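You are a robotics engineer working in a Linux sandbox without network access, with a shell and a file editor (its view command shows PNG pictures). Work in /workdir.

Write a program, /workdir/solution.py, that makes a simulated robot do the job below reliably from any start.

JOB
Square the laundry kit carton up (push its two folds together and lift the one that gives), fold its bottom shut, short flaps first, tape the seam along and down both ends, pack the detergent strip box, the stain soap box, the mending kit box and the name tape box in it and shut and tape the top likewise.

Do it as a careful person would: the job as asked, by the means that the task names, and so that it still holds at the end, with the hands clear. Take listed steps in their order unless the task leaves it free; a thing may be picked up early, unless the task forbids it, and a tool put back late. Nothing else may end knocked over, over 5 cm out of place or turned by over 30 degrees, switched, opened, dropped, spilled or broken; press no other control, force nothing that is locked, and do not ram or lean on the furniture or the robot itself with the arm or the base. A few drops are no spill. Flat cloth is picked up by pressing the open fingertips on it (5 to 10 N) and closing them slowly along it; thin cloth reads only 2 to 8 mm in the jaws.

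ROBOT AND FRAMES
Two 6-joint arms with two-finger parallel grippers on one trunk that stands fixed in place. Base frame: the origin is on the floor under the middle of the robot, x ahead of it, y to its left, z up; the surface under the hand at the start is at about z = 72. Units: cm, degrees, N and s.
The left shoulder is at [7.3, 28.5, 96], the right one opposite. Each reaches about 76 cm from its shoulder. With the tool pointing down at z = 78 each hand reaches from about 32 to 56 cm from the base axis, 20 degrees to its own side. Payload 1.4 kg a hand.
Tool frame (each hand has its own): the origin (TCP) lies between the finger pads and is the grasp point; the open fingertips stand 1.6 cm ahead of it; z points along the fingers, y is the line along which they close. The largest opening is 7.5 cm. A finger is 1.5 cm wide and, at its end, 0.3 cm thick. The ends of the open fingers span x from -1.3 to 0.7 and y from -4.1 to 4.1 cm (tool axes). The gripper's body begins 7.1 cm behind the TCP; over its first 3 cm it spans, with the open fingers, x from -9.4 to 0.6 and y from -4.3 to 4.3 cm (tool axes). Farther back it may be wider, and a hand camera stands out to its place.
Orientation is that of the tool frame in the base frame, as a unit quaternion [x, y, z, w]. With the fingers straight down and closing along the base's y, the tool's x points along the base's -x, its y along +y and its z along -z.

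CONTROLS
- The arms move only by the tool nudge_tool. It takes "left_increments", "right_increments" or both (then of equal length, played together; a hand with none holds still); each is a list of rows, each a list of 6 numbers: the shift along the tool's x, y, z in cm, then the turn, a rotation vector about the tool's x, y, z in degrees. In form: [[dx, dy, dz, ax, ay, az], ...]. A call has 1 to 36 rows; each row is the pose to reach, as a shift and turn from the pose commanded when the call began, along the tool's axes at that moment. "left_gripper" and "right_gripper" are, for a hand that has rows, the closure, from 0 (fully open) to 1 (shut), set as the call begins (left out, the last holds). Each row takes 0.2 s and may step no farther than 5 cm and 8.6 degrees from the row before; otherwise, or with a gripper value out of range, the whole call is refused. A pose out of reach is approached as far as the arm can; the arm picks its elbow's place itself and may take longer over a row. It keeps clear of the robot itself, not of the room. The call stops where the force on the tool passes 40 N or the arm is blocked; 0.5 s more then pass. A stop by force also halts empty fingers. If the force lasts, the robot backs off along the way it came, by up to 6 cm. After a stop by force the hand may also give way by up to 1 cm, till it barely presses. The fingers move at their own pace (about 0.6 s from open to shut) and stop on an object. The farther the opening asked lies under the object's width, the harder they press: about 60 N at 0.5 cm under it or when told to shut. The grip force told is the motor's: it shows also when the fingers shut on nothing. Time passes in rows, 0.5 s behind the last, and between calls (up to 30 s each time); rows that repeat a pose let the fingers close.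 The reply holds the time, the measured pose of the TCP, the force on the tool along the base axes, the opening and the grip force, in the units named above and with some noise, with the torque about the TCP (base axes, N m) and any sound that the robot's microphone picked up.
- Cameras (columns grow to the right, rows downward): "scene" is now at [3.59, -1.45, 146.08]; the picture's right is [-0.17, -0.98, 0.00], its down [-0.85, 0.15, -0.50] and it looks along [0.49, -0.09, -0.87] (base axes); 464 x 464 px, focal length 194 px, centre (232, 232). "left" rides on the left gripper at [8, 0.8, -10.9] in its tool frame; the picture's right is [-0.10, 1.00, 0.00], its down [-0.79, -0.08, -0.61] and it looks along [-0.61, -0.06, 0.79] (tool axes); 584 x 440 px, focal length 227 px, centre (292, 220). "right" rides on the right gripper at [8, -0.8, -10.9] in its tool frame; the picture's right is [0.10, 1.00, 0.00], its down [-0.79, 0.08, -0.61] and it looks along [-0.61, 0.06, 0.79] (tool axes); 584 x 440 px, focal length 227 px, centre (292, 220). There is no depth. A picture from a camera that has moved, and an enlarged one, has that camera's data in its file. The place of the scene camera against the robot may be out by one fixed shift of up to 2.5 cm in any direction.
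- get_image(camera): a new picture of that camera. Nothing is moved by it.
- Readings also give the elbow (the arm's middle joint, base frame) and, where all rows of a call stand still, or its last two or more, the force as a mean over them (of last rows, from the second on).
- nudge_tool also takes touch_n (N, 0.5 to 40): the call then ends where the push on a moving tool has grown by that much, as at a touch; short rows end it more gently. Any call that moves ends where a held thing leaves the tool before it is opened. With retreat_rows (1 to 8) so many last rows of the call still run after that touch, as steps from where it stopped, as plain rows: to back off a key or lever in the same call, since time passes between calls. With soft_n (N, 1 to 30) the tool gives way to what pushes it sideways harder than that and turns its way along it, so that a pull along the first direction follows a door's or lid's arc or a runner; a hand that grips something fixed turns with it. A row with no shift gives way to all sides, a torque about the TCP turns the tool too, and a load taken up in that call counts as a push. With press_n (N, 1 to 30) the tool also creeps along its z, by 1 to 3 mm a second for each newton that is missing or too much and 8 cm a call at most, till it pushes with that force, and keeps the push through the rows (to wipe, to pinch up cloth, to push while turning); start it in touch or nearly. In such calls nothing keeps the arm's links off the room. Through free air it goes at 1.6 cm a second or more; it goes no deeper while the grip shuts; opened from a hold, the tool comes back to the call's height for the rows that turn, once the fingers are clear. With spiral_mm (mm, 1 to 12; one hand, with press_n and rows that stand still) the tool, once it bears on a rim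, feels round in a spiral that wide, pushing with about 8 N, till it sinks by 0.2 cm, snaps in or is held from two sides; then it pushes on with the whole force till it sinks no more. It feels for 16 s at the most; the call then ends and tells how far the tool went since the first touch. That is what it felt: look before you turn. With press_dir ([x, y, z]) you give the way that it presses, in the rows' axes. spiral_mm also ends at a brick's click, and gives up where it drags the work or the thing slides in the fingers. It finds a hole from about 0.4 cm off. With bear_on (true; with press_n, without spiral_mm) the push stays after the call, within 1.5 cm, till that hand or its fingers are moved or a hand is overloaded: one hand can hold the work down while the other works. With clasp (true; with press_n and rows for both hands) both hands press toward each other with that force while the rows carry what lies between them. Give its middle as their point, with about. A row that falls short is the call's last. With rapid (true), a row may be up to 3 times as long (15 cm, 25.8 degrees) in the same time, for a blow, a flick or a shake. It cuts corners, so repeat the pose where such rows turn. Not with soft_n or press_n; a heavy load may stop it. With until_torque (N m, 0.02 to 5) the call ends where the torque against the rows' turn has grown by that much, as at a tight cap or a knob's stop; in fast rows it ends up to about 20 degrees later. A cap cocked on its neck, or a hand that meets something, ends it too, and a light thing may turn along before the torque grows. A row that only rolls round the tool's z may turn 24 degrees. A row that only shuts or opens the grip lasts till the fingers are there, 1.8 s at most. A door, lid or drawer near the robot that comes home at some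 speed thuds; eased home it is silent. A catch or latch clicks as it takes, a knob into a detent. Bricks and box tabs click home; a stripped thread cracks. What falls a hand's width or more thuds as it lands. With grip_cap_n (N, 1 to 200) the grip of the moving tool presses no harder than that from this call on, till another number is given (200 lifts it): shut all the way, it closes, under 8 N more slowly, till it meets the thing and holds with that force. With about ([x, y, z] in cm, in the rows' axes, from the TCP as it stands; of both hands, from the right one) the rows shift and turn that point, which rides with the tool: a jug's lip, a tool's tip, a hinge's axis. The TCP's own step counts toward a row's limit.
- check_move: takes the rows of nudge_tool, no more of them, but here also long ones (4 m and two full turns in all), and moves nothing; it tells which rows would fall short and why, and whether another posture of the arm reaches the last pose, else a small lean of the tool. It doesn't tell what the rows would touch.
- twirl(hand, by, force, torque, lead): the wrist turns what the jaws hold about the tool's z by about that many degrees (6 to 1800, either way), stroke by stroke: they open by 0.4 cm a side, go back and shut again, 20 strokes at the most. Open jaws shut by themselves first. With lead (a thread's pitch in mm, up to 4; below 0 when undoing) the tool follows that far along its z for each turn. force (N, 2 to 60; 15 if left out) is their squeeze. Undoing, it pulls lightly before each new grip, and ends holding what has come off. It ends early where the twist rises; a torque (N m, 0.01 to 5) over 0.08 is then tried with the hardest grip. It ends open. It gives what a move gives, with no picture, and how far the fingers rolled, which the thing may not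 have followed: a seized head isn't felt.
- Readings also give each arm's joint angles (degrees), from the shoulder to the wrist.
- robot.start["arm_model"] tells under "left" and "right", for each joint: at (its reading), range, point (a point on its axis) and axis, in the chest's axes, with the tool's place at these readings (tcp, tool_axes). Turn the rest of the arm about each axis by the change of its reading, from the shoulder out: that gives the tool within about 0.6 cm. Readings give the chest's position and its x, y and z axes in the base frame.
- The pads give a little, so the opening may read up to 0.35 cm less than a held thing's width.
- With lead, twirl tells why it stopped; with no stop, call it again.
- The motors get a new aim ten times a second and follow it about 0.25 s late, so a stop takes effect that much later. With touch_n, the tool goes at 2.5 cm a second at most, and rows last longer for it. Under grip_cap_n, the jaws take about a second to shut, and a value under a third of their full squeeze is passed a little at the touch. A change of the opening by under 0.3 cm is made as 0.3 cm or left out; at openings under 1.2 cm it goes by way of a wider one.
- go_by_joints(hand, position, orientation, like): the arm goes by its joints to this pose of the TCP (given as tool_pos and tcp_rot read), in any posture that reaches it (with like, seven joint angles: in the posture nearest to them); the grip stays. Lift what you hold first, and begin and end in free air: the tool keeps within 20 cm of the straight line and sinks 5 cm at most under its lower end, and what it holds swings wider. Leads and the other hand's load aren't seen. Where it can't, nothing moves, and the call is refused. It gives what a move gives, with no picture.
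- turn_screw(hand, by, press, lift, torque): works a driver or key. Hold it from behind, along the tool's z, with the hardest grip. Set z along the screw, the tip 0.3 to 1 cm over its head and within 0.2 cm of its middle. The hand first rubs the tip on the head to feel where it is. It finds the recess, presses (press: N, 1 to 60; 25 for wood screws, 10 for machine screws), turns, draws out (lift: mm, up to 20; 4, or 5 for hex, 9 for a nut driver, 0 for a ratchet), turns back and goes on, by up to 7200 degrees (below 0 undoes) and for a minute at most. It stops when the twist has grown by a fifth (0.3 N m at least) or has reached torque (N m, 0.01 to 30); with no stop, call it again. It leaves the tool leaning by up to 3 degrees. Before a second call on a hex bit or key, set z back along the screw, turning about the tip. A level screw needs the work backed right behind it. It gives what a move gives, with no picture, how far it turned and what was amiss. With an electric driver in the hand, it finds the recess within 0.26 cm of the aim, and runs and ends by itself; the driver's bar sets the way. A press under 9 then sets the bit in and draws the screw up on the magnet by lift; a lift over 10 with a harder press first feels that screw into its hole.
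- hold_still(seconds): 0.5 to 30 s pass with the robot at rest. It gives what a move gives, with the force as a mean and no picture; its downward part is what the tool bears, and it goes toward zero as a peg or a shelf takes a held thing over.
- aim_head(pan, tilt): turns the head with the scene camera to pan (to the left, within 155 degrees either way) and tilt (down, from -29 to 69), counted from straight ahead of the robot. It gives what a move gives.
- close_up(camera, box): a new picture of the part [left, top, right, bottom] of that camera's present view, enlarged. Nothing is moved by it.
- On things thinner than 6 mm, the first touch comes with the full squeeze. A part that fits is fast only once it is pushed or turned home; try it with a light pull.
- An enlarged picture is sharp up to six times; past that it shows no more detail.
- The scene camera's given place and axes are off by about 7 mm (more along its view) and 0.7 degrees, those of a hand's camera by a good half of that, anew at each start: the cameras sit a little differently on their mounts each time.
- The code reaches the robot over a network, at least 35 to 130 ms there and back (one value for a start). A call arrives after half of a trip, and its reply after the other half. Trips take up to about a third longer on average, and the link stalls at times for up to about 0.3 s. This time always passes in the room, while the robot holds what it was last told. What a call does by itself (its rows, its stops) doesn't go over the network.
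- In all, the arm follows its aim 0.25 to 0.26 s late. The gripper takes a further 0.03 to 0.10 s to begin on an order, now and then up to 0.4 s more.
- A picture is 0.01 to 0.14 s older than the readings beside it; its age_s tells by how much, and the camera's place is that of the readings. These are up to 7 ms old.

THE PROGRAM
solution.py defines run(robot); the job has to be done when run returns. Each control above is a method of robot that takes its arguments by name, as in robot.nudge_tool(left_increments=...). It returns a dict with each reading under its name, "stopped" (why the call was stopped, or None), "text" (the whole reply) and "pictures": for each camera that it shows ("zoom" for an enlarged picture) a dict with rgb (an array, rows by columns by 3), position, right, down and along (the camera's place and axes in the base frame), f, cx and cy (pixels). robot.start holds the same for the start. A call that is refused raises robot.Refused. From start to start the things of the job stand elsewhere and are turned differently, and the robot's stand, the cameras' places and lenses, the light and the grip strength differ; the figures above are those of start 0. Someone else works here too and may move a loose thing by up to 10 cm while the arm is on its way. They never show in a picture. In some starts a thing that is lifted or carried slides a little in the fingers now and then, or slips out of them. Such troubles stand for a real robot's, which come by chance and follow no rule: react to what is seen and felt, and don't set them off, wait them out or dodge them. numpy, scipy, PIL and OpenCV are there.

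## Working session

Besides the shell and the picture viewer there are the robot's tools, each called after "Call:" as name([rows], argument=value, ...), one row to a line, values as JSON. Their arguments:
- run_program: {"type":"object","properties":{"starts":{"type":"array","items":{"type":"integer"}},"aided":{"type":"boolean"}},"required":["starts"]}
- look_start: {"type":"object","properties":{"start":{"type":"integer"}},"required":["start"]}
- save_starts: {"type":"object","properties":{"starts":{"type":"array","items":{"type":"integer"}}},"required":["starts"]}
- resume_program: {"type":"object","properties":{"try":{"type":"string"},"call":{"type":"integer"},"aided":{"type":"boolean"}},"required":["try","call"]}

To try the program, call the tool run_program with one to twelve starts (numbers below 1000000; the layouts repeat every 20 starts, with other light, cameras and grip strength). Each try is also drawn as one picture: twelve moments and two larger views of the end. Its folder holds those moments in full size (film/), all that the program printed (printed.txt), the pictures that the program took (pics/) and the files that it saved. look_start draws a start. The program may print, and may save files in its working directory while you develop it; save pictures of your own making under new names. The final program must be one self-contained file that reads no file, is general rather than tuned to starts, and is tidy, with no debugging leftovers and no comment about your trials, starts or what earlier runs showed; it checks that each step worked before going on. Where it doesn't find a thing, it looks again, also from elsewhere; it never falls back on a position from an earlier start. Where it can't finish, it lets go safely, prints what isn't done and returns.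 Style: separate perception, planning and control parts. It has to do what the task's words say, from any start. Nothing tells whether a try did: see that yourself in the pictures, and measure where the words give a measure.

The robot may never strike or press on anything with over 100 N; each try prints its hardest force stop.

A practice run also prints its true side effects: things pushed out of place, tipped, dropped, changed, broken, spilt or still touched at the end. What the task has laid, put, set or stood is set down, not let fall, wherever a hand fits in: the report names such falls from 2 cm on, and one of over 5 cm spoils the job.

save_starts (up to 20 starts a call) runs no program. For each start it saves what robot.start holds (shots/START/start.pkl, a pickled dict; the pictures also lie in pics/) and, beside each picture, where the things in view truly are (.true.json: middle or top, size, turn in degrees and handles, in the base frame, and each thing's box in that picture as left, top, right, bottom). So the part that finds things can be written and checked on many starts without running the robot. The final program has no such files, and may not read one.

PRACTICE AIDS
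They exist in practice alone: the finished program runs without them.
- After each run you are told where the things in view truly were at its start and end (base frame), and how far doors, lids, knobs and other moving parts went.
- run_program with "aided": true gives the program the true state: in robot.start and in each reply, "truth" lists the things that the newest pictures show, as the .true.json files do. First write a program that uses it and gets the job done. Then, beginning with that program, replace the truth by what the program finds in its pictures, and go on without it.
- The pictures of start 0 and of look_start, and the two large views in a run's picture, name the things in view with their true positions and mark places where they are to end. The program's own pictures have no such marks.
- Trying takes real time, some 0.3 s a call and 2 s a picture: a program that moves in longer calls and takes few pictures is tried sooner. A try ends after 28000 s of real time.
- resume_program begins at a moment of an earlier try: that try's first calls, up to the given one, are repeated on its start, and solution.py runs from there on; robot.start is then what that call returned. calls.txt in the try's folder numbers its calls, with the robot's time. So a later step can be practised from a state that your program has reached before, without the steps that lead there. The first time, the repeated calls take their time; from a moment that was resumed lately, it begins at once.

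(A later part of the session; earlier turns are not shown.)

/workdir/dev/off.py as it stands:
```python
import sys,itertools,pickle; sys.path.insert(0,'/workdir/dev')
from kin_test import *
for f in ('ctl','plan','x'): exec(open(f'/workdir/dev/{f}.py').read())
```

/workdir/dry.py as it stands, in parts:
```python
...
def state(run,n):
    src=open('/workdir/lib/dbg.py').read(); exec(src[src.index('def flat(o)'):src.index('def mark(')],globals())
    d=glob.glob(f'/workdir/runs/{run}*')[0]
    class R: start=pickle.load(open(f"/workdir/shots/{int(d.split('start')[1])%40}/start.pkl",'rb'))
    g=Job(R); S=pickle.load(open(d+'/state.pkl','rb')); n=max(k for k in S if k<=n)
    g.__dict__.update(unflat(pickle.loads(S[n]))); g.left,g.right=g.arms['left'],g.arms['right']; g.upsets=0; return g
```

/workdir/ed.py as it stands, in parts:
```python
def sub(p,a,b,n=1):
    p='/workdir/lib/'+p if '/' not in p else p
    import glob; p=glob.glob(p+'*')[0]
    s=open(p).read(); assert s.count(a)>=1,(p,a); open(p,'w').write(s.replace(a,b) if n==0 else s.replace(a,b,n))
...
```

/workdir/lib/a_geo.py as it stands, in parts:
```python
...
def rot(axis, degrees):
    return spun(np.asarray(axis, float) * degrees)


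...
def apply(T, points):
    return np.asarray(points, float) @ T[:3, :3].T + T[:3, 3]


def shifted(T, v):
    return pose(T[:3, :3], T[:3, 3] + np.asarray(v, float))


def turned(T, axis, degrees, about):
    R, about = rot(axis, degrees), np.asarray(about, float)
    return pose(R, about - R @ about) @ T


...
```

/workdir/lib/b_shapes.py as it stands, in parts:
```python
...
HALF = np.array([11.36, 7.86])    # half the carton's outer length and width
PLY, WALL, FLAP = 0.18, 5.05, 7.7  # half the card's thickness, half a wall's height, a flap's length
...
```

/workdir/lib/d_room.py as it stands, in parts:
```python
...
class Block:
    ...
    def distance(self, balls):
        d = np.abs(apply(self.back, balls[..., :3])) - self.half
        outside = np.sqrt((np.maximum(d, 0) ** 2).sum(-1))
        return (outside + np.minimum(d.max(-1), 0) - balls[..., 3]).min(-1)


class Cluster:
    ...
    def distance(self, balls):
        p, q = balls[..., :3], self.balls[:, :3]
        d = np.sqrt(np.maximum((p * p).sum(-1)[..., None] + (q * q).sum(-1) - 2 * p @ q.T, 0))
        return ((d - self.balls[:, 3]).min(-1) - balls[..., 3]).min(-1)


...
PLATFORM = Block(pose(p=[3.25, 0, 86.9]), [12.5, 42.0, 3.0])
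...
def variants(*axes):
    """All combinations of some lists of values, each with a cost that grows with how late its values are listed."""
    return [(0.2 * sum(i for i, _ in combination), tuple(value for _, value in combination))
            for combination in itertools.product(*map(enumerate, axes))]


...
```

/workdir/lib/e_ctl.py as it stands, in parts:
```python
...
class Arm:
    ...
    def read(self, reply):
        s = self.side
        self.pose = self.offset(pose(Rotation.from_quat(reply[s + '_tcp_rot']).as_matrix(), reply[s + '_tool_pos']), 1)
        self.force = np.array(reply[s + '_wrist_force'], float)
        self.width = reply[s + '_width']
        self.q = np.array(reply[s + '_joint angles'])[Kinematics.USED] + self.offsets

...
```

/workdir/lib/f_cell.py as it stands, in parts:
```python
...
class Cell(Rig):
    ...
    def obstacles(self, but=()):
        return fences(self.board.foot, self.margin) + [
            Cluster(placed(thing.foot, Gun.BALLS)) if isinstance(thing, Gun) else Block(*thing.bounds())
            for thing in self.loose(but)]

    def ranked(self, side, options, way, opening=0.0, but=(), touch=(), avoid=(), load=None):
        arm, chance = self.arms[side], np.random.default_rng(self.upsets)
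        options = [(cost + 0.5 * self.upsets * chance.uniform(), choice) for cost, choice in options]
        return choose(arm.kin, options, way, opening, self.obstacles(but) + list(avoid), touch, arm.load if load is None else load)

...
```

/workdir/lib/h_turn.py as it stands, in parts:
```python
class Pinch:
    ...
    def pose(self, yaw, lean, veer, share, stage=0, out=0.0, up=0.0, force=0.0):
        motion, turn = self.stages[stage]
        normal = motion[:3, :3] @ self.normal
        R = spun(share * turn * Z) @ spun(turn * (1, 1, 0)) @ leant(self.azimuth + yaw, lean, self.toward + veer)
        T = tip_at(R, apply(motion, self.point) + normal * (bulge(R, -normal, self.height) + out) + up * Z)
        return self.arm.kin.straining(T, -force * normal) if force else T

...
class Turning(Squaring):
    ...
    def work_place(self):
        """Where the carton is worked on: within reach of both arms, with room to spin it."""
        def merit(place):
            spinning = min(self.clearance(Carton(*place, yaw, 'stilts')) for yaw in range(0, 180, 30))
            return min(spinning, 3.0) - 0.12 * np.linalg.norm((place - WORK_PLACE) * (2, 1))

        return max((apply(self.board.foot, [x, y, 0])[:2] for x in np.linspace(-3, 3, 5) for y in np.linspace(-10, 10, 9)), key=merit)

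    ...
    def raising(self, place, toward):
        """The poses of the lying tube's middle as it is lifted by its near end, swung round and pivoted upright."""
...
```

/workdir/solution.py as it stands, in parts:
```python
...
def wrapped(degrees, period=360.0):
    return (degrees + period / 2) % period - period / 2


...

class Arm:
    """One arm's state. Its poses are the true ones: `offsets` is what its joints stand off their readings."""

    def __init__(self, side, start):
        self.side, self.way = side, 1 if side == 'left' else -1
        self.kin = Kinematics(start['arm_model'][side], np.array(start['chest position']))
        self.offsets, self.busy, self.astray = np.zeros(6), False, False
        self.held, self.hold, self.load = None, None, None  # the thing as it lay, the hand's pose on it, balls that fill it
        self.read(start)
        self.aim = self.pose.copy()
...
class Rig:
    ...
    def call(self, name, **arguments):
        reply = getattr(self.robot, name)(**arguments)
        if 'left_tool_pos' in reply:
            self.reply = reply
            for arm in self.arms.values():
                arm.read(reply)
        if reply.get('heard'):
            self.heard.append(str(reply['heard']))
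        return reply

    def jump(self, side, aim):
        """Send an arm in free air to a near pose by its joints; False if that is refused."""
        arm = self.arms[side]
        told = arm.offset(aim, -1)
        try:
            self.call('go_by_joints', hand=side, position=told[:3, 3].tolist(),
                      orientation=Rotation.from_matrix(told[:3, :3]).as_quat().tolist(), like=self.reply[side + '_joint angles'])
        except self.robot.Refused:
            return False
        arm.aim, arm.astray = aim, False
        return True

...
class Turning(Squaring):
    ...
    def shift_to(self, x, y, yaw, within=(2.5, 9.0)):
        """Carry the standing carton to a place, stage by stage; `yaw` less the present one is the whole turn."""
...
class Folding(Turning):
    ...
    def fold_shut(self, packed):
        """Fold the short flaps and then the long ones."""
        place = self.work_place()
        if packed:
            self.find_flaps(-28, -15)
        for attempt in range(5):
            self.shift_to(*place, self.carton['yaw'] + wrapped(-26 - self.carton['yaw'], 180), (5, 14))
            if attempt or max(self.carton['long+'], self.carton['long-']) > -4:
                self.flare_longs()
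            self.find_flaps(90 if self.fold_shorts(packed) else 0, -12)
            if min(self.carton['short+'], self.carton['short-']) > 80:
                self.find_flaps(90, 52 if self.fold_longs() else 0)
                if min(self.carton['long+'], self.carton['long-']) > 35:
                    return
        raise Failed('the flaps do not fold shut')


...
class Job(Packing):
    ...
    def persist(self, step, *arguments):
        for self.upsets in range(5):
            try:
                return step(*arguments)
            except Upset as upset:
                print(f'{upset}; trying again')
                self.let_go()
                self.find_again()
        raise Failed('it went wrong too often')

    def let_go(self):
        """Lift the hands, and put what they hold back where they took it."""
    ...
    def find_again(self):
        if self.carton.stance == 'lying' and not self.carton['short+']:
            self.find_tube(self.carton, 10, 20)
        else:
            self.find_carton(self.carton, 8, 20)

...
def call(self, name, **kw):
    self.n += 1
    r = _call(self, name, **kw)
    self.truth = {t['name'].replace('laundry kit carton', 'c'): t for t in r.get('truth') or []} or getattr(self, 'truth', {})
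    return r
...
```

```bash
cd /workdir; cat dry.py; cat lib/dbg.py | head -150; cat ed.py
```

```text
exec(open('/workdir/off.py').read())
for f in sorted(glob.glob('/workdir/lib/[g-m]_*.py')): exec(open(f).read())
def layout(s,cls):
    class R: start=pickle.load(open(f'/workdir/shots/{s}/start.pkl','rb'))
    T={}
    for k in (s,s+20):
      for f in glob.glob(f'/workdir/shots/{k}/pics/*.true.json'):
        j=json.load(open(f)); j=j if isinstance(j,list) else j.get('things',j)
        for t in j: T[t['name']]=t
    g=cls(R); b=T['black work board']; g.board=Board(*b['centre'][:2],b['yaw']+90); g.margin=0
    g.gun=Gun(*apply(g.board.foot,[4.05,-32.05,0])[:2],g.board['yaw'])
    g.packets={n:Packet(*T[n]['centre'][:2],T[n]['yaw'],n) for n in Packet.KINDS if n in T}
    x,y,_=apply(g.board.foot,[-1,1,0]); g.carton=Carton(x,y,g.board['yaw']+90,'lying')
    return g
def state(run,n):
    src=open('/workdir/lib/dbg.py').read(); exec(src[src.index('def flat(o)'):src.index('def mark(')],globals())
    d=glob.glob(f'/workdir/runs/{run}*')[0]
    class R: start=pickle.load(open(f"/workdir/shots/{int(d.split('start')[1])%40}/start.pkl",'rb'))
    g=Job(R); S=pickle.load(open(d+'/state.pkl','rb')); n=max(k for k in S if k<=n)
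    g.__dict__.update(unflat(pickle.loads(S[n]))); g.left,g.right=g.arms['left'],g.arms['right']; g.upsets=0; return g


# ---- development aids (not part of the final program)
import pickle, time
np.set_printoptions(precision=2, suppress=True, linewidth=170)
_call, _play = Rig.call, Rig.play
Rig.n = 0; Rig.VERBOSE = False
def call(self, name, **kw):
    self.n += 1
    r = _call(self, name, **kw)
    self.truth = {t['name'].replace('laundry kit carton', 'c'): t for t in r.get('truth') or []} or getattr(self, 'truth', {})
    return r
def play(self, rows, grip, options):
    for side, way in rows.items():
        k = self.arms[side].kin; q = k.solve(np.array(way)); m = k.margin(q)
        if m.min() < 1.1: print('!! limit', side, q[m.argmin()].round())
    why = _play(self, rows, grip, options)
    if self.VERBOSE or (why and 'touch_n' not in options):
        s = f"#{self.n}"
        for side in rows:
            a = self.arms[side]
            F = inv(getattr(self, 'ref', np.eye(4))); pt = TIP; f = lambda v: ','.join(f'{x:.1f}' for x in v)
            s += f" {side[0].upper()} p={f(apply(F @ a.pose, pt))} c={f(apply(F @ a.aim, pt))} F={','.join(f'{x:.0f}' for x in F[:3, :3] @ a.force)}" + (f" w={a.width}" if a.width > .1 else '')
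        s += ''.join(f" {n.split()[1][0].upper()}{n.split()[2][0]}={t['now']:.0f}" for n, t in sorted(self.truth.items()) if 'now' in t and (n == 'c left wall' and abs(t['now'] - 90) > 3 or n.endswith('flap') and abs(t['now'] - self.__dict__.setdefault('was', {}).get(n, 0)) > 3 and not self.was.update({n: t['now']})))
        C = true_frame(self) if getattr(self, 'body', 0) else None
        if C is not None and self.body == 2: s += f" C={f(apply(F, C[:3, 3])[:2])}/{wrapped(heading(F[:3, :3] @ C[:3, 1]), 180):.0f}" + (f" tilt={math.degrees(math.acos(min(1, abs(C[2, 0])))):.0f}" if abs(C[2, 0]) < .999 else '')
        elif C is not None: s += f" C={f(C[:3, 3])} top={f(C[:3, 0])} tilt={math.degrees(math.asin(np.clip(C[2, 0], -1, 1))):.0f} seam={wrapped(heading(C[:3, 1]), 180):.0f}/{math.degrees(math.asin(np.clip(C[2, 1], -1, 1))):.0f}"
        print(s, self.reply.get('heard', ''), ('STOP ' + why[8:70] + ''.join(f' q={self.arms[s].q.round()}' for s in rows if 'meet' in why)) if why else '')
    return why
Rig.call, Rig.play = call, play
_view_of = Cell.view_of
def view_of(self, camera, picture):
    v = _view_of(self, camera, picture); v.n = self.n
    name = f'v{self.n:03d}{camera[0]}'
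    cv2.imwrite(name + '.png', v.rgb[..., ::-1])
    pickle.dump(dict(pic={k: x for k, x in picture.items() if k != 'rgb'}, T=v.T, clear=np.packbits(v.clear), cam=camera, truth=getattr(self, 'truth', {}), board=self.board and self.board.values,
                     carton=self.carton and (self.carton.values, self.carton.stance), posture=getattr(v, 'posture', None), tag=getattr(self, 'tag', '')), open(name + '.pkl', 'wb'))
    return v
Cell.view_of = view_of
SKIP = ('steps', 'robot', 'lenses', 'reply', 'saved')
def flat(o):
    if isinstance(o, (Shape, Arm, Kinematics)): return ('obj', type(o).__name__, flat(o.__dict__))
    if isinstance(o, dict): return {k: flat(v) for k, v in o.items()}
    return o
def unflat(o):
    if isinstance(o, tuple) and len(o) == 3 and isinstance(o[0], str) and o[0] == 'obj':
        x = object.__new__(globals()[o[1]]); x.__dict__.update(unflat(o[2])); return x
    if isinstance(o, dict): return {k: unflat(v) for k, v in o.items()}
    return o
def mark(self, tag=''):
    self.saved = getattr(self, 'saved', {})
    self.saved[self.n] = pickle.dumps(flat({k: v for k, v in self.__dict__.items() if k not in SKIP + ('left', 'right')}))
    pickle.dump(self.saved, open('state.pkl', 'wb'))
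def resumed(cls, robot, run='', at=None):
    import glob, os
    best = []
    for f in [f for f in sorted(glob.glob(f'/workdir/runs/{run}*/state.pkl'))[::-1] if int(f.split('/')[3].split('_')[0]) >= 75][:200]:
        for n, b in pickle.load(open(f, 'rb')).items():
            if at and n != at: continue
            arms = pickle.loads(b)['arms']
            best.append((round(sum(np.abs(a[2]['q'] - a[2]['offsets'] - np.array(robot.start[s + '_joint angles'])[Kinematics.USED]).sum() for s, a in arms.items()), 1), len(best), os.path.dirname(f), n))
    miss, _, d, n = min(best); print('resumed', d[-11:], n, miss)
    class R: start = pickle.load(open(f"/workdir/shots/{int(d.split('start')[1]) % 40}/start.pkl", 'rb'))
    g = cls(R); g.robot = robot; g.saved = pickle.load(open(d + '/state.pkl', 'rb'))
    g.__dict__.update(unflat(pickle.loads(g.saved[n]))); g.left, g.right = g.arms['left'], g.arms['right']
    for a in g.arms.values(): a.kin.range[2, 0] = Kinematics.STRETCHED + a.offsets[2]; [a.__dict__.setdefault(k, None) for k in ('astray', 'held', 'hold')]
    for k, v in g.packets.items(): g.packets[k] = Packet(v['x'], v['y'], v['yaw'], k)
    if 'left_tool_pos' in robot.start: g.reply = robot.start
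    g.upsets = 0
    if miss > 3:
        for a in g.arms.values(): a.read(robot.start); a.astray = True
    return g
Cell.mark = mark
def true_frame(g):
    loc = {'front': [0, 0, -7.67], 'back': [0, 0, 7.67], 'left': [0, 11.15, 0], 'right': [0, -11.15, 0]}
    a, b = [], []
    for n, t in g.truth.items():
        w = n.split()
        if n == 'c': a.append(loc['front']); b.append(t['centre'])
        elif w[0] == 'c' and w[-1] == 'wall': a.append(loc[w[1]]); b.append(t['centre'])
        elif w[0] == 'c' and w[-1] == 'flap':
            h = (5.05 if w[1] in ('front', 'back') else 4.65) * (1 if w[2] == 'top' else -1)
            a.append(np.add(loc[w[1]], [h, 0, 0])); b.append(t['pivot'])
    if len(a) < 3 or abs(g.truth.get('c left wall', {'now': 90})['now'] - 90) > 20: return None
    a, b = np.array(a, float), np.array(b, float)
    R = Rotation.align_vectors(b - b.mean(0), a - a.mean(0))[0].as_matrix()
    return pose(R, b.mean(0) - R @ a.mean(0))
def show(g, tag=''):
    C = true_frame(g); s = f"#{g.n} {g.reply['t']:.0f}s {tag}"
    if C is not None: s += f" {C[0, 3]:.0f},{C[1, 3]:.0f},{C[2, 3]:.0f}/{wrapped(heading(C[:3, 1]), 180):.0f}"
    for n, t in sorted(g.truth.items()):
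        w = n.split()
        if 'now' in t and (n == 'c left wall' or (w[-1] == 'flap' and abs(t['now']) > 1.5)):
            if abs(t['now'] - g.__dict__.setdefault('shown', {}).get(n, 0)) > 2.5: s += f" {w[1][0].upper()}{w[2][0]}={t['now']:.0f}"; g.shown[n] = t['now']
    if g.carton: s += f" | {g.carton['x']:.0f},{g.carton['y']:.0f}/{wrapped(g.carton['yaw'], 180):.0f} " + ','.join(f'{g.carton[k]:.0f}' for k in ('spread',) + Carton.UPPER)
    s += ' ' + ' '.join(sorted({w for h in g.heard for w in re.findall('rip|snap|thud|crack|click', h)})); g.heard = []
    print(s)
Cell.show = show
_fitted = fitted
def fitted(shape, views, *a, **k):
    r = _fitted(shape, views, *a, **k)
    if r[1] < 0.55 or Rig.VERBOSE: print('  fit', getattr(shape, 'name', type(shape).__name__)[:6], round(r[1], 2), len(views), getattr(shape, 'up', ''))
    return r
_ranked, _choose_pair = Cell.ranked, choose_pair
def plan(self, side, options, way, least=-0.5, **limits):
    _, left, choice, _ = self.ranked(side, options, way, **limits)[0]
    if left < 1 or Rig.VERBOSE: print('  plan', way.__qualname__.split('.')[1], side, round(left, 1), choice)
    if left < least: raise Failed(f'the {side} arm has no room for its next move')
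    return choice
def choose_pair(*a, **k):
    r = _choose_pair(*a, **k)
    if r[0] < 1 or Rig.VERBOSE: print('  pair', round(r[0], 1), r[1:])
    return r
Cell.plan = plan
def steps(g, *names):
    for name in names:
        try: (getattr(g, name) if isinstance(name, str) else name)()
        except Failed as e: print('FAILED', e); g.show(); return False
        g.show(name if isinstance(name, str) else ''); g.mark()
    return True
_move = Rig.move
Rig.SPLIT = False
def move(self, left=None, right=None, **k):
    n = max(len(w) if isinstance(w, list) else 1 for w in (left, right))
    if not Rig.SPLIT or n == 1 or k.get('spin') == 42: return _move(self, left, right, **k)
    for i in range(n):
        why = _move(self, *(w[min(i, len(w) - 1)] if isinstance(w, list) else w for w in (left, right)), **{**k, 'hold': k.get('hold', 0) * (i == n - 1)})
        if why: return why
Rig.move = move

_persist = Job.persist
def persist(self, step, *a):
    n = self.n
    try: return _persist(self, step, *a)
    finally:
      if self.n > max(n, getattr(self, 'last_shown', 0)) or step is self.steps[0][1]:
        self.n > getattr(self, 'last_shown', 0) and self.show(getattr(step, '__name__', '')[:6]); self.last_shown = self.n; self.left_steps = len(self.steps) - (step is self.steps[0][1]); self.mark()
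Job.persist = persist
def go_on(robot, left=None, run='', at=None):
    g = resumed(Job, robot, run, at); g.steps = g.steps[-(left or g.left_steps):]
    return g
def logged(fn, n=2):
    import builtins
    log = open('log.txt', 'w'); say = builtins.print; last = []
    def quiet(*a, **k):
        say(*a, file=log, flush=True); last.append(' '.join(map(str, a))[:150])
    globals()['print'] = quiet
    try: fn()
    finally: say('\n'.join(last[-n:]))
def sub(p,a,b,n=1):
    p='/workdir/lib/'+p if '/' not in p else p
    import glob; p=glob.glob(p+'*')[0]
    s=open(p).read(); assert s.count(a)>=1,(p,a); open(p,'w').write(s.replace(a,b) if n==0 else s.replace(a,b,n))
def cut(p,a,b,new):
    import glob; p=glob.glob('/workdir/lib/'+p+'*')[0]
    s=open(p).read(); i=s.index(a); j=s.index(b,i) if b else len(s); open(p,'w').write(s[:i]+new+s[j:])
```

```bash
cd /workdir; cat lib/g_square.py; grep -h "stand " runs/108*/log.txt | head -14
```

```text
# ======================================================================================
# Skills
# ======================================================================================

LYING_X = 40.0
WORK_PLACE = np.array([36.5, -9.0])


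class Squaring(Cell):
    """Opening the flat carton into a square tube."""
    FACE = np.array([-0.3, 0.95, -0.6])  # where the finger's side bears on a wall
    ARC = (20, 17), (29, 13), (41, 10), (55, 7), (70, 5), (85, 3)  # the walls' angle and the push that it takes

    def square_up(self):
        for attempt in range(7):
            if self.carton['spread'] < 60 and not self.raise_fold(min(28 + 3 * attempt, 36)):
                self.find_tube(self.carton, 10, 15)
                continue
            self.overfold(min(10 + 7 * attempt, 30))
            if self.carton['spread'] > 86 - attempt:
                return
        raise Failed('the carton is not squared up')

    def floor_wall(self):
        """A frame under the wall that the tube lies on, x along the tube and y to the left."""
        return self.carton.foot @ pose(rot(Z, -90), [7.5 * cos(self.carton['spread']), 0, 0])

    def find_tube(self, expected, span, turn):
        self.carton = expected
        floor = self.floor_wall()[:3, 3]
        views = self.watch(expected)
        tubes = [self.tube_on(floor, expected['yaw'], spread) for spread in (2, 20, 40, 60, 76, 90, 104)]
        tubes = [search(tube, views, (span, 4), turn, 1.6)[0] for tube in tubes]
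        best = max(tubes, key=lambda tube: quality(tube, views, 0.8))
        best = scan(fitted(best, views, 2, 4)[0], 'spread', best['spread'] + np.arange(-8, 9, 2), views)
        self.carton, rating = fitted(best.changed(spread=max(best['spread'], 2)), views, 1, 2, spread=4)
        if rating < 0.5:
            self.find_carton(best, spread=10)

    @staticmethod
    def tube_on(floor, yaw, spread):
        x, y, _ = floor - rot(Z, yaw) @ X * 7.5 * cos(spread)
        return Carton(x, y, yaw, 'lying', spread=spread)

    def raise_fold(self, push):
        """Push the folds together and lift the right one till the walls stand; False if it did not give.

        The flat carton gives best to a finger that overhangs the fold. A fingertip on the board has only just hold of the flat fold, so it lifts that once, then again with a deeper hold."""
        B, yaw, spread = self.floor_wall(), self.carton['yaw'], self.carton['spread']
        inward, standing, flat = B[:3, 1], self.tube_on(B[:3, 3], yaw, 90), spread < 10
        ahead, aside, _ = apply(inv(B), self.board.foot[:3, 3])
        outward, drift = np.clip((LYING_X - B[0, 3]) / B[0, 0], 0, max(0.0, ahead + 7)), np.clip(WORK_PLACE[1] + 2 - B[1, 3], min(aside + 1.5, 0.0), 0.0)
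        first, floors = (2.0, 0.5) if flat else (spread, 2.2), [0.0, 0.0]

        def left(turn, lean, angle=0.0, out=0.0, up=0.0, force=0.0, down=0.0):
            T = B @ tip_at(rot(X, -np.interp(angle, (35, 85), (13, 33))) @ tool_down(turn, lean), [0, 11.3 + out, floors[0] + up])
            return self.left.kin.straining(T, -force * inward - down * Z)

        def right(turn, lean, angle, depth, out=0.0, up=0.0, force=0.0):
            R = rot(X, np.interp(depth, (0.5, 1.3), (0.08 * angle - 2, 13 - 0.05 * angle))) @ tool_down(turn, lean + 0.1 * angle)
            fold = np.array([0, -11, 2 * PLY]) + rot(X, -angle) @ [0, -15.1, -2 * PLY]
            T = B @ tip_at(R, fold - Y * (bulge(R, Y, depth) + out) + Z * (floors[1] + up - depth))
            return self.right.kin.straining(T, force * inward)

        def swing(*steps, **options):
            """Both hands through steps (angle, depth, force) of the fold's arc; True if they were stopped."""
            return self.move([left(*l, angle, 0, 0.003 * angle, max(force, 2), 2) for angle, _, force in steps],
                             [right(*r, angle, depth, 0, 0, force) for angle, depth, force in steps], **options)

        def give_up():
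            self.move(*([shifted(arm.pose, up * Z + 1.5 * arm.way * inward) for up in (0.5, 7)] for arm in self.arms.values()), speed=8)
            return False

        l = self.plan('left', variants((0, 12), (10, 0, 20, 30)), lambda *c: [left(*c, 85), left(*c, 85, 1, 5)],
                      but=self.loose(), touch=[Block(*standing.bounds())], least=-1.5)
        r = self.plan('right', variants((0, -12, -25), (15, 8, 0, -6)), lambda *c: [right(*c, 2, 0.5, 1.3), right(*c, 2, 0.5), right(*c, 90, 2)],
                      but=[self.carton], least=-1.5)
        finger = np.vstack([placed(left(*l, angle, 1.7), hand_balls(0)) for angle in (0, 85)])
        if any(Block(*packet.bounds()).distance(finger) < 0.3 for packet in self.packets.values()):
            self.go('left', left(*l, 0, -0.5, 7), 0.0)
            self.move(left=[left(*l, 0, out, up) for out, up in ((-0.5, 1.7), (1.7, 1.4), (4.7, 1.2), (1, 3))], speed=5)
        self.go_both(left(*l, first[0], 1, 5), right(*r, *first, 1.3, 5), 0.0)
        self.confirm(self.carton)
        self.servo(left(*l, first[0], 1, 2), right(*r, *first, 1.3, 2 * flat), tries=2, speed=8)
        for i, arm in enumerate((self.left, self.right)[:1 + flat]):
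            self.move(**{arm.side: shifted(arm.aim, -4 * Z)}, speed=2, touch_n=8)
            floors[i] = max(arm.tip[2] - BOARD_Z, -0.8)
        if max(floors) > 1.0:
            return give_up()
        self.move(left(*l, first[0], 1, 0, 0, 2), right(*r, *first, 1.1), speed=3, hold=1)
        swing((*first, 3), speed=3, hold=1)
        if flat:
            for angle, force, down, slide in ((3, 10, 2, 0), (3, 10, 2, outward), (3, push, 4, 0), (12, push, 4, 0)):
                B = B @ pose(p=slide * X)
                self.carton = self.tube_on(B[:3, 3], yaw, 2)
                stopped = self.move(left(*l, 0, 0, 0, force, down), right(*r, angle, 0.5, 0, 0, force), speed=4 if angle < 5 else 2, hold=1)
                if stopped or min(self.left.force @ inward, -self.right.force @ inward) < 0.5 * force:
                    return give_up()
            apart_flat = np.linalg.norm(self.left.tip - self.right.tip)
            if swing(*[(angle, 0.4, force) for angle, force in self.ARC[:3]], speed=5, hold=1):
                return give_up()
            if np.linalg.norm(self.left.tip - self.right.tip) > apart_flat:
                swing((20, 0.4, 14), (3, 0.4, 8), (2, 0.4, 0), speed=5)
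                return give_up()
            if swing(*[(angle, 0.4, force) for angle, force in self.ARC[3:]], speed=5, hold=10):
                return give_up()
            self.move(left(*l, 85, 0, 0, 2, 2), [right(*r, *step) for step in ((60, 0.4, 1), (40, 0.4, 1.5), (22, 0.4, 2), (14, 2.0, 1.5))], speed=8, hold=6)
            swing((14, 2.0, 3), (14, 2.0, 16), speed=4, hold=1)
        if swing(*[(angle, 1.3, force) for angle, force in self.ARC if angle > first[0]], speed=5) or np.linalg.norm(self.right.force) > 16:
            return give_up()
        self.move([left(*l, 85, out, 0.7, 3) for out in (0, drift)], [shifted(self.right.aim, out * inward) for out in (0, drift)], speed=4)
        self.carton = self.tube_on(apply(B, [0, drift, 0]), yaw, 85)
        self.left.busy = True
        return True

    def overfold(self, seconds, angle=146):
        """Lean the walls past the square, so that they spring back to it."""
        B = self.floor_wall()

        def right(yaw, lean, tilt, a, radius=14.3):
            R = rot(X, -tilt) @ tool_down(yaw, lean)
            return B @ tip_at(R, [0, -10.8 - radius * cos(a), radius * sin(a)], self.FACE)

        r = self.plan('right', variants((0, 15, -15), (28, 20, 36, 12), (25, 18, 10)),
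                      lambda *c: [right(*c, a) for a in (70, 102, angle)], but=self.loose(), least=-1.5)
        if self.left.busy:
            self.left.busy = False
            self.move(right=right(*r, 102, 14.6), speed=4, spin=20)
            self.move(left=[shifted(self.left.aim, apply(B, v) - B[:3, 3]) for v in ([0, 3, 3], [0, 18, 13])], speed=10)
        else:
            self.go('right', right(*r, 62, 19), 0.0)
            self.confirm(self.carton)
            self.move(right=[right(*r, 72, 14.8), right(*r, 102, 14.6)], speed=6)
        self.make_way('left', self.right.kin.balls(self.right.kin.solve(np.array([right(*r, a) for a in (110, angle)]))), 4)
        self.move(right=[right(*r, a) for a in (112, 125)], speed=5)
        self.move(right=[right(*r, a) for a in (138, angle + 8)], speed=2.5, touch_n=10)
        self.wait(seconds)
        self.move(right=[right(*r, a, 14.5) for a in (125, 110, 95, 85)] + [right(*r[:2], 10, 70, 17)], speed=6)
        self.move(right=shifted(self.right.aim, 5 * Z - 4 * B[:3, 1]))
        self.find_tube(self.tube_on(B[:3, 3], self.carton['yaw'], 90), 8, 10)
  stand right 2.5 [  3.  50.  -1.  44. -72.] 0.9
#73 214s stand 36,-6,86/21 Bb=-12 Lw=86 | 37,-6/22 93,0,0,0,0 
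  stand right 0.7 [  3.  50.  -1.  44. -80.] 1.1
#75 203s stand 38,-9,86/14 Bb=-11 | 37,-9/13 87,0,0,0,0 
  stand right 2.5 [  3.  50.  -1.  44. -80.] 0.0
#74 202s stand 37,-13,86/15 Bb=-13 Lw=89 | 37,-13/17 91,0,0,0,0 
  stand right 3.3 [  3.  50.  -1.  44. -80.] 0.0
#74 195s stand 38,-12,86/8 Bb=-10 Lw=85 | 37,-13/9 95,0,0,0,0 
  stand right 1.6 [  3.  50.  -1.  44. -80.] 2.1
#56 138s stand 39,-9,81/88 | 40,-9/86 92,0,0,0,0 
  stand right 1.9 [  3.  50.  -1.  44. -80.] 0.7
#99 255s stand 38,-11,86/15 Bb=-11 Lw=85 | 37,-10/17 94,0,0,0,0 
  stand right 1.8 [  3.  50.  -1.  44. -80.] 1.9
#72 191s stand 37,-8,86/13 Bb=-12 Lw=88 | 37,-9/14 92,0,0,0,0 
```

```bash
cd /workdir; ls runs | tail -16; cat > t3.py <<'EOF'
exec(open('/workdir/dry.py').read())
import re
for d in sorted(glob.glob('/workdir/runs/1[01][089]_*')+glob.glob('/workdir/runs/105_*'))[:14]:
    try: L=open(d+'/log.txt').read()
    except: continue
    m=re.findall(r'#(\d+) \d+s square',L)
    if not m: continue
    g=state(d.split('/')[-1],int(m[0])); place=g.work_place(); self=g
    lying=g.carton; out=[]
    for toward in (-72,-80,-90,-100,-110,60,70,80,90):
        stages={toward:g.raising(place,toward)}
        hull = np.array(list(itertools.product(np.linspace(-1, 1, 9), np.linspace(-1, 1, 5), (-1, 1)))) * [WALL + FLAP, *HALF]
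        balls=np.column_stack([np.vstack([apply(T, hull) for T in stages[toward]]), np.zeros(len(stages[toward]) * len(hull))])
        free=min(o.distance(balls) for o in [PLATFORM,*g.obstacles([lying])])
        def way(along, veer, roll, bend, toward):
            z, y = rot(Z, veer) @ X, Z * roll
            grip = pose(np.column_stack([np.cross(y, z), y, z]), [-WALL - FLAP + 2.4, along, HALF[1] - PLY])
            start, bends = stages[toward][0], [bend, bend - 6] + [24] * 5 + [22, 20, 17, 14, 11, 8]
            bent = start @ shifted(turned(grip, Y, bend, grip[:3, 3]), 0.8 * Z)
            held = [T @ turned(grip, Y, angle, [-WALL, 0, HALF[1]]) for T, angle in zip(stages[toward], bends)]
            return [shifted(bent, -3.2 * start[:3, 0] + 3.5 * Z), shifted(bent, -2.3 * start[:3, 0]), bent, *held, shifted(held[-1], 4 * Z)]
        best=[]
        for side,arm in g.arms.items():
            options = variants(np.array([3, 0, 5.5, -3]) * arm.way, np.array([35, 50, 20, 62, 0]) * -arm.way, (1, -1), (30, 37, 44), stages)
            best.append((round(max(r[1] for r in g.ranked(side,options,way,5.0,but=[lying])),1),side[0]))
        b=max(best); out.append(f'{toward}:{b[0]}{b[1]}/{free:.1f}')
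    print(d[-7:],place.round(),round(lying['yaw']),' '.join(out))
EOF
python3 t3.py
```

```text
108_start22
108_start23
108_start24
108_start26
108_start28
108_start31
108_start32
108_start33
108_start34
108_start35
108_start37
108_start38
109_start23
110_start34
111_start23
112_start34
start21 [34. -9.] 83 -72:0.8r/-1.3 -80:0.8r/-0.1 -90:0.7r/0.1 -100:-99.0r/-0.3 -110:-99.0r/-1.0 60:-1.7l/-2.7 70:-99.0r/-2.1 80:-99.0r/-0.5 90:-99.0r/0.1
start22 [37. -8.] 84 -72:2.3r/0.7 -80:1.1r/2.4 -90:1.0r/3.5 -100:-99.0r/2.8 -110:-99.0r/2.0 60:-0.1l/-2.4 70:-99.0r/0.0 80:-99.0r/2.0 90:-99.0r/3.5
start23 [37. -8.] 85 -72:2.7r/0.8 -80:1.4r/2.5 -90:1.2r/4.2 -100:-99.0r/4.5 -110:-99.0r/3.8 60:0.0l/-2.4 70:-99.0r/0.2 80:-99.0r/2.2 90:-99.0r/4.5
start25 [38. -8.] 92 -72:0.7r/1.0 -80:0.1r/2.7 -90:-0.1r/3.5 -100:-99.0r/3.2 -110:-99.0r/2.0 60:0.0l/-2.4 70:-99.0r/0.7 80:-99.0r/2.8 90:-99.0r/4.2
start26 [ 37. -14.] 89 -72:1.5r/0.5 -80:1.4r/1.0 -90:1.4r/1.0 -100:0.3r/1.0 -110:-99.0r/1.0 60:-99.0r/-2.4 70:-99.0r/0.1 80:-99.0r/1.0 90:-99.0r/1.0
start27 [36. -9.] 84 -72:2.3r/0.5 -80:1.3r/2.2 -90:1.0r/3.0 -100:-99.0r/2.4 -110:-99.0r/1.7 60:-0.7l/-2.4 70:-99.0r/-0.1 80:-99.0r/1.9 90:-99.0r/3.0
start23 [37. -8.] 86 -72:2.5r/0.9 -80:1.3r/2.6 -90:0.7r/4.4 -100:-99.0r/4.2 -110:-99.0r/3.7 60:0.2l/-2.4 70:-99.0r/0.4 80:-99.0r/2.4 90:-99.0r/4.6
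start24 [ 37. -10.] 89 -72:0.7r/0.7 -80:0.7r/1.1 -90:-0.3r/0.9 -100:-99.0r/1.1 -110:-99.0r/2.0 60:-1.1l/-2.4 70:-99.0r/0.2 80:-99.0r/2.3 90:-99.0r/2.4
start26 [ 37. -14.] 85 -72:2.5r/0.0 -80:2.5r/0.0 -90:1.9r/0.0 -100:0.9r/0.0 -110:-99.0r/0.0 60:-99.0r/-2.4 70:-99.0r/0.0 80:-99.0r/0.0 90:-99.0r/0.0
start28 [ 38. -14.] 78 -72:3.4r/0.0 -80:3.3r/0.0 -90:2.0r/0.0 -100:1.0r/0.0 -110:-99.0r/0.0 60:-99.0r/-1.9 70:-99.0r/0.0 80:-99.0r/0.0 90:-99.0r/0.0
start31 [ 36. -10.] 86 -72:1.6r/0.4 -80:1.6r/2.1 -90:0.4r/1.4 -100:-99.0r/1.9 -110:-99.0r/1.3 60:-1.7l/-2.4 70:-99.0r/-0.1 80:-99.0r/1.9 90:-99.0r/2.1
start32 [ 36. -12.] 83 -72:1.9r/0.5 -80:1.9r/0.7 -90:0.6r/1.0 -100:-0.1r/0.8 -110:-99.0r/0.1 60:-3.1l/-2.4 70:-99.0r/-0.1 80:-99.0r/1.0 90:-99.0r/1.0
```

```bash
cd /workdir; python3 - <<'EOF'
from ed import *
sub('i_','''            self.shift_to(*place, self.carton['yaw'] + wrapped(-26 - self.carton['yaw'], 180), (5, 14))
''','''            off = wrapped(self.carton['yaw'] + 18, 180)
            self.shift_to(*place, self.carton['yaw'] - off + np.clip(off, -6, 5), (5, 12))
''')
sub('e_','''        reply = getattr(self.robot, name)(**arguments)
''','''        try:
            reply = getattr(self.robot, name)(**arguments)
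        except self.robot.Refused as refusal:
            raise Refusal(f'a call was refused ({refusal})') from None
''')
sub('e_','''class Arm:
''','''class Refusal(Upset):
    """The robot did not take a call."""


class Arm:
''')
sub('e_','''        except self.robot.Refused:
            return False''','''        except Refusal:
            return False''')
sub('m_','''            try:
                return step(*arguments)
            except Upset as upset:
                print(f'{upset}; trying again')
                self.let_go()
                self.find_again()
''','''            try:
                if self.upsets:
                    self.let_go()
                    self.find_again()
                return step(*arguments)
            except Upset as upset:
                print(f'{upset}; trying again')
''')
EOF
cat lib/j_tape.py; ./mkj x4; python3 -c "import ast;ast.parse(open('solution.py').read())"
```

```text
class Taping(Folding):
    """Working the tape gun with the right hand while the left one holds the flaps down."""
    CARRYING = pose(tool_down(0, 10), [-9.5, -2.6, 2.3])    # the hand's pose on the lying gun, to move it
    WORKING = pose(tool_down(180, -25), [-10, -2.6, 2.3])  # and to tape with it
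    WEIGHT, MASS_POINT = 4.7, np.array([-1.5, -1.2, 2.9])
    # The roller's way: how far along the seam and how high over the lid, the gun's slope, and the push along and up in N.
    STRIP = ((19, 5, 80, 0, 0), (16, -5, 84, 0, 0), (12.6, -5, 84, -5, 0), (12.6, -2.8, 82, -4, 1), (12.6, 1, 79, -2.2, 1),
             (10.7, 1.25, 76, -1, -7), (8, 1.25, 72, -1.5, -8), (4.5, 1.25, 67, -1, -8), (-5, 1.25, 55, -1.5, -8), (-5, 14, 55, 0, 0))

    def bearing(self, gun, hold, push=(0, 0, 0)):
        """The command that holds the gun at a pose against its weight and pushes with its roller."""
        kin, back = self.right.kin, inv(hold)
        return kin.straining(kin.straining(gun @ hold, self.WEIGHT * Z, apply(back, self.MASS_POINT)), push, apply(back, Gun.ROLLER))

    @staticmethod
    def gun_on(S, along, up, slope, aside=0.0):
        """The gun's pose with its roller at a place over the seam S."""
        u, v = cos(slope) * X - sin(slope) * Z, sin(slope) * X + cos(slope) * Z
        return S @ tip_at(np.column_stack([u, v, np.cross(u, v)]), [along, aside, PLY + up], Gun.ROLLER)

    def holding(self, S, yaw, lean, up=0.5, force=0.0, along=-7.0):
        return self.left.kin.straining(S @ tip_at(tool_down(yaw, lean), [along, 0, up]), -force * Z)

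    def taping_room(self, carton):
        """The room left when this carton is taped, and the left hand's turn and lean for it."""
        S, load = self.seam(carton), placed(inv(self.WORKING), Gun.BALLS)
        limits = dict(but=[self.carton, self.gun], touch=[Block(*carton.changed(**dict.fromkeys(Carton.UPPER, 90)).bounds())])
        _, right, _, q = self.ranked('right', variants(), lambda: [self.gun_on(S, *step[:3]) @ self.WORKING for step in self.STRIP],
                                     load=load, **limits)[0]
        _, left, choice, _ = self.ranked('left', variants((0, 10, -10), (45, 55, 35)), lambda *c: [self.holding(S, *c, 1.5), self.holding(S, *c, 7, 0, -11)],
                                         OPEN, avoid=[Cluster(self.right.kin.balls(q[7], 2.3, load))], **limits)[0]
        return min(left, right), choice

    def taping_spot(self):
        """The carton where it is best taped, with room to spin it."""
        middle = self.work_place()
        spots = [self.carton.changed(x=middle[0] + x, y=middle[1] + y, yaw=yaw)
                 for x in (0, -2.5, 2.5) for y in (0, -3, -6, 3) for yaw in (-42, -50, -58, -66)]

        def merit(spot):
            spinning = min(self.clearance(spot.changed(yaw=yaw)) for yaw in range(0, 180, 30))
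            return min(self.taping_room(spot)[0], 3.0) + min(spinning, 2.5) - 0.08 * math.dist(middle, spot.foot[:2, 3])

        return max(spots, key=merit)

    def gun_place(self, carton):
        """Where the gun can lie so that the right hand takes it both ways, clear of the spinning carton."""
        spinning = Cluster(np.array([[carton['x'], carton['y'], BOARD_Z + z, 15.0] for z in (0, 8, 16)]))
        options = []
        for x, y, yaw in itertools.product(range(-6, 13, 3), range(-39, -14, 3), range(0, 100, 8)):
            gun = Gun(*apply(self.board.foot, [x, y, 0])[:2], self.board['yaw'] + yaw)
            balls = placed(gun.foot, Gun.BALLS)
            over = (np.abs(apply(inv(self.board.foot), balls[2:, :3])[:, :2]) - (16, 43)).max()
            if over < 0 and spinning.distance(balls) > 0:
                options.append((0.01 * yaw + 0.04 * math.hypot(x - 4, y + 32) + 0.3 * max(0.0, 5 - spinning.distance(balls)), (gun,)))
        return self.plan('right', options, lambda gun: [shifted(gun.foot @ hold, up * Z) for hold in (self.CARRYING, self.WORKING) for up in (0, 9)],
                         opening=5.5, but=[self.gun, self.carton], avoid=[spinning])[0]

    def find_gun(self):
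        points = apply(self.gun.bounds()[0], CORNERS * (self.gun.bounds()[1] + [2, 3, 0]))
        views = [self.look_from('right', points, near=22, far=38), self.overview(points, 12)]
        self.gun = self.find(self.gun, 'right', 12, 30, [view for view in views if view is not None])

    def take_gun(self, hold):
        arm = self.right
        self.find_gun()
        T = self.gun.foot @ hold
        if self.ranked('right', variants(), lambda: [T, shifted(T, 8 * Z)], 6.0, but=[self.gun])[0][1] < -1.0:
            raise Upset('the tape gun cannot be taken where it lies')
        self.go('right', shifted(T, 8 * Z), 6.0)
        self.confirm(self.gun)
        self.move(right=shifted(T, 3 * Z), speed=10)
        self.servo(right=T, tries=2, speed=6)
        self.move(right=arm.aim, grip={'right': 0.0}, hold=4)
        if not 1.6 < arm.width < 3.0:
            self.release('right', 6.0, shifted(T, 9 * Z))
            raise Upset('the tape gun was not gripped')
        arm.held, arm.hold, arm.load, self.gun = self.gun, hold, placed(inv(hold), Gun.BALLS + [0, 0, 0, 0.7]), None
        self.move(right=[self.bearing(shifted(arm.held.foot, up * Z), hold) for up in (1, 5)], speed=6)

    def release(self, side, opening, way):
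        arm = self.arms[side]
        arm.held, arm.load = None, None
        self.move(**{side: arm.aim}, grip={side: opening}, grip_cap_n=200, hold=3)
        self.move(**{side: way}, speed=10)

    def lay_gun(self, gun):
        hold = self.right.hold
        self.go('right', self.bearing(shifted(gun.foot, 6 * Z), hold), speed=15)
        self.move(right=self.bearing(shifted(gun.foot, 2.5 * Z), hold), speed=8)
        self.servo(right=shifted(gun.foot @ hold, 1.5 * Z), tries=1, speed=6)
        self.move(right=[self.bearing(gun.foot, hold), gun.foot @ hold], speed=2, hold=1)
        self.gun = gun.changed()
        self.release('right', 6.0, shifted(self.right.aim, 9 * Z))

    def move_gun(self, goal):
        """Bring the gun to a place, and see that it lies there."""
        for _ in range(3):
            distance, angle = gap(self.gun.foot, goal.foot)
            if distance < 2.8 and angle < 12:
                return
            self.take_gun(self.CARRYING)
            self.lay_gun(goal)
            self.find_gun()
        raise Failed('the tape gun does not get to its place')

    def lay_strip(self, rack):
        """Lay one strip up the far end wall and along the seam, well past its middle; True if it came off the roll in one piece."""
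        S, (_, choice), off = self.seam(), self.taping_room(self.carton), np.zeros(5)

        def roller(*steps):
            return [self.bearing(self.gun_on(S, *step[:3]), self.WORKING, S[:3, :3] @ (step[3], 0, step[4])) for step in steps + off]

        def rolled():
            return apply(inv(S) @ self.right.pose @ inv(self.WORKING), Gun.ROLLER)[::2] - (0, PLY)

        self.go('left', self.holding(S, *choice, 9), OPEN)
        self.confirm(self.carton)
        self.servo(self.holding(S, *choice, 5.5), tries=1)
        self.move([self.holding(S, *choice, 2), self.holding(S, *choice, 0.5, 8), self.holding(S, *choice, 0.5, 18)], speed=4, hold=1)
        self.left.busy, self.carton = True, self.carton.changed(**dict.fromkeys(Carton.UPPER, 90))
        self.take_gun(self.WORKING)
        self.go('right', *roller(self.STRIP[0]), speed=15)
        self.move(right=roller(self.STRIP[1]), speed=8, hold=2)
        self.move(right=roller(self.STRIP[2]), speed=3, hold=2)
        wall, self.heard = rolled()[0], []
        off[0] = np.clip(wall - self.STRIP[2][0], -1.5, 1.5)
        self.move(right=roller(self.STRIP[3]), speed=3)
        for up in np.arange(-1.8, 4, 0.55):  # feel for the edge: a roller that flies over it breaks the tape
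            self.move(right=roller((self.STRIP[4][0], up, *self.STRIP[4][2:])), speed=2, hold=1)
            print('  edge', round(up, 1), rolled(), self.heard[-1:])
            if rolled()[0] < wall - 0.9:
                break
        off[1] = np.clip(rolled()[1] - self.STRIP[5][1], -2, 2)
        self.move(right=roller(*self.STRIP[5:8]), speed=3, hold=1)
        print('  lid', rolled(), self.heard)
        whole = 'rip' in str(self.heard) and 'snap' not in str(self.heard) and rolled()[0] < self.STRIP[6][0]
        self.left.busy = False
        self.move([self.holding(S, *choice, 2.5), self.holding(S, *choice, 7, 0, -11)], speed=8)
        self.make_way('left', self.right.kin.balls(self.right.kin.solve(np.array(roller(*self.STRIP[7:]))), 2.3, self.right.load))
        if rolled()[0] < self.STRIP[6][0]:
            self.move(right=roller(self.STRIP[8]), speed=3, hold=1)
        self.move(right=roller((rolled()[0] - off[0], *self.STRIP[9][1:])), speed=6)
        self.lay_gun(rack)
        return whole

    def tape_end(self, spot, yaw, rack):
        """Turn one end of the carton away from the robot and tape the seam from there."""
        self.move_gun(rack)
        self.shift_to(spot['x'], spot['y'], yaw)
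        before, whole = self.carton.foot, self.lay_strip(rack)
        views = self.find_carton(self.carton, 4, 10)
        whole = whole and gap(before, self.carton.foot)[0] < 3
        for name in ('long+', 'long-'):
            self.carton = scan(self.carton, name, (90, 55), views)
        print('  taped', whole, round(taped(self.seam(), views), 2))
        if not whole or min(self.carton['long+'], self.carton['long-']) < 90 or taped(self.seam(), views) < 0.85:
            raise Upset('the tape does not lie as it should')
```

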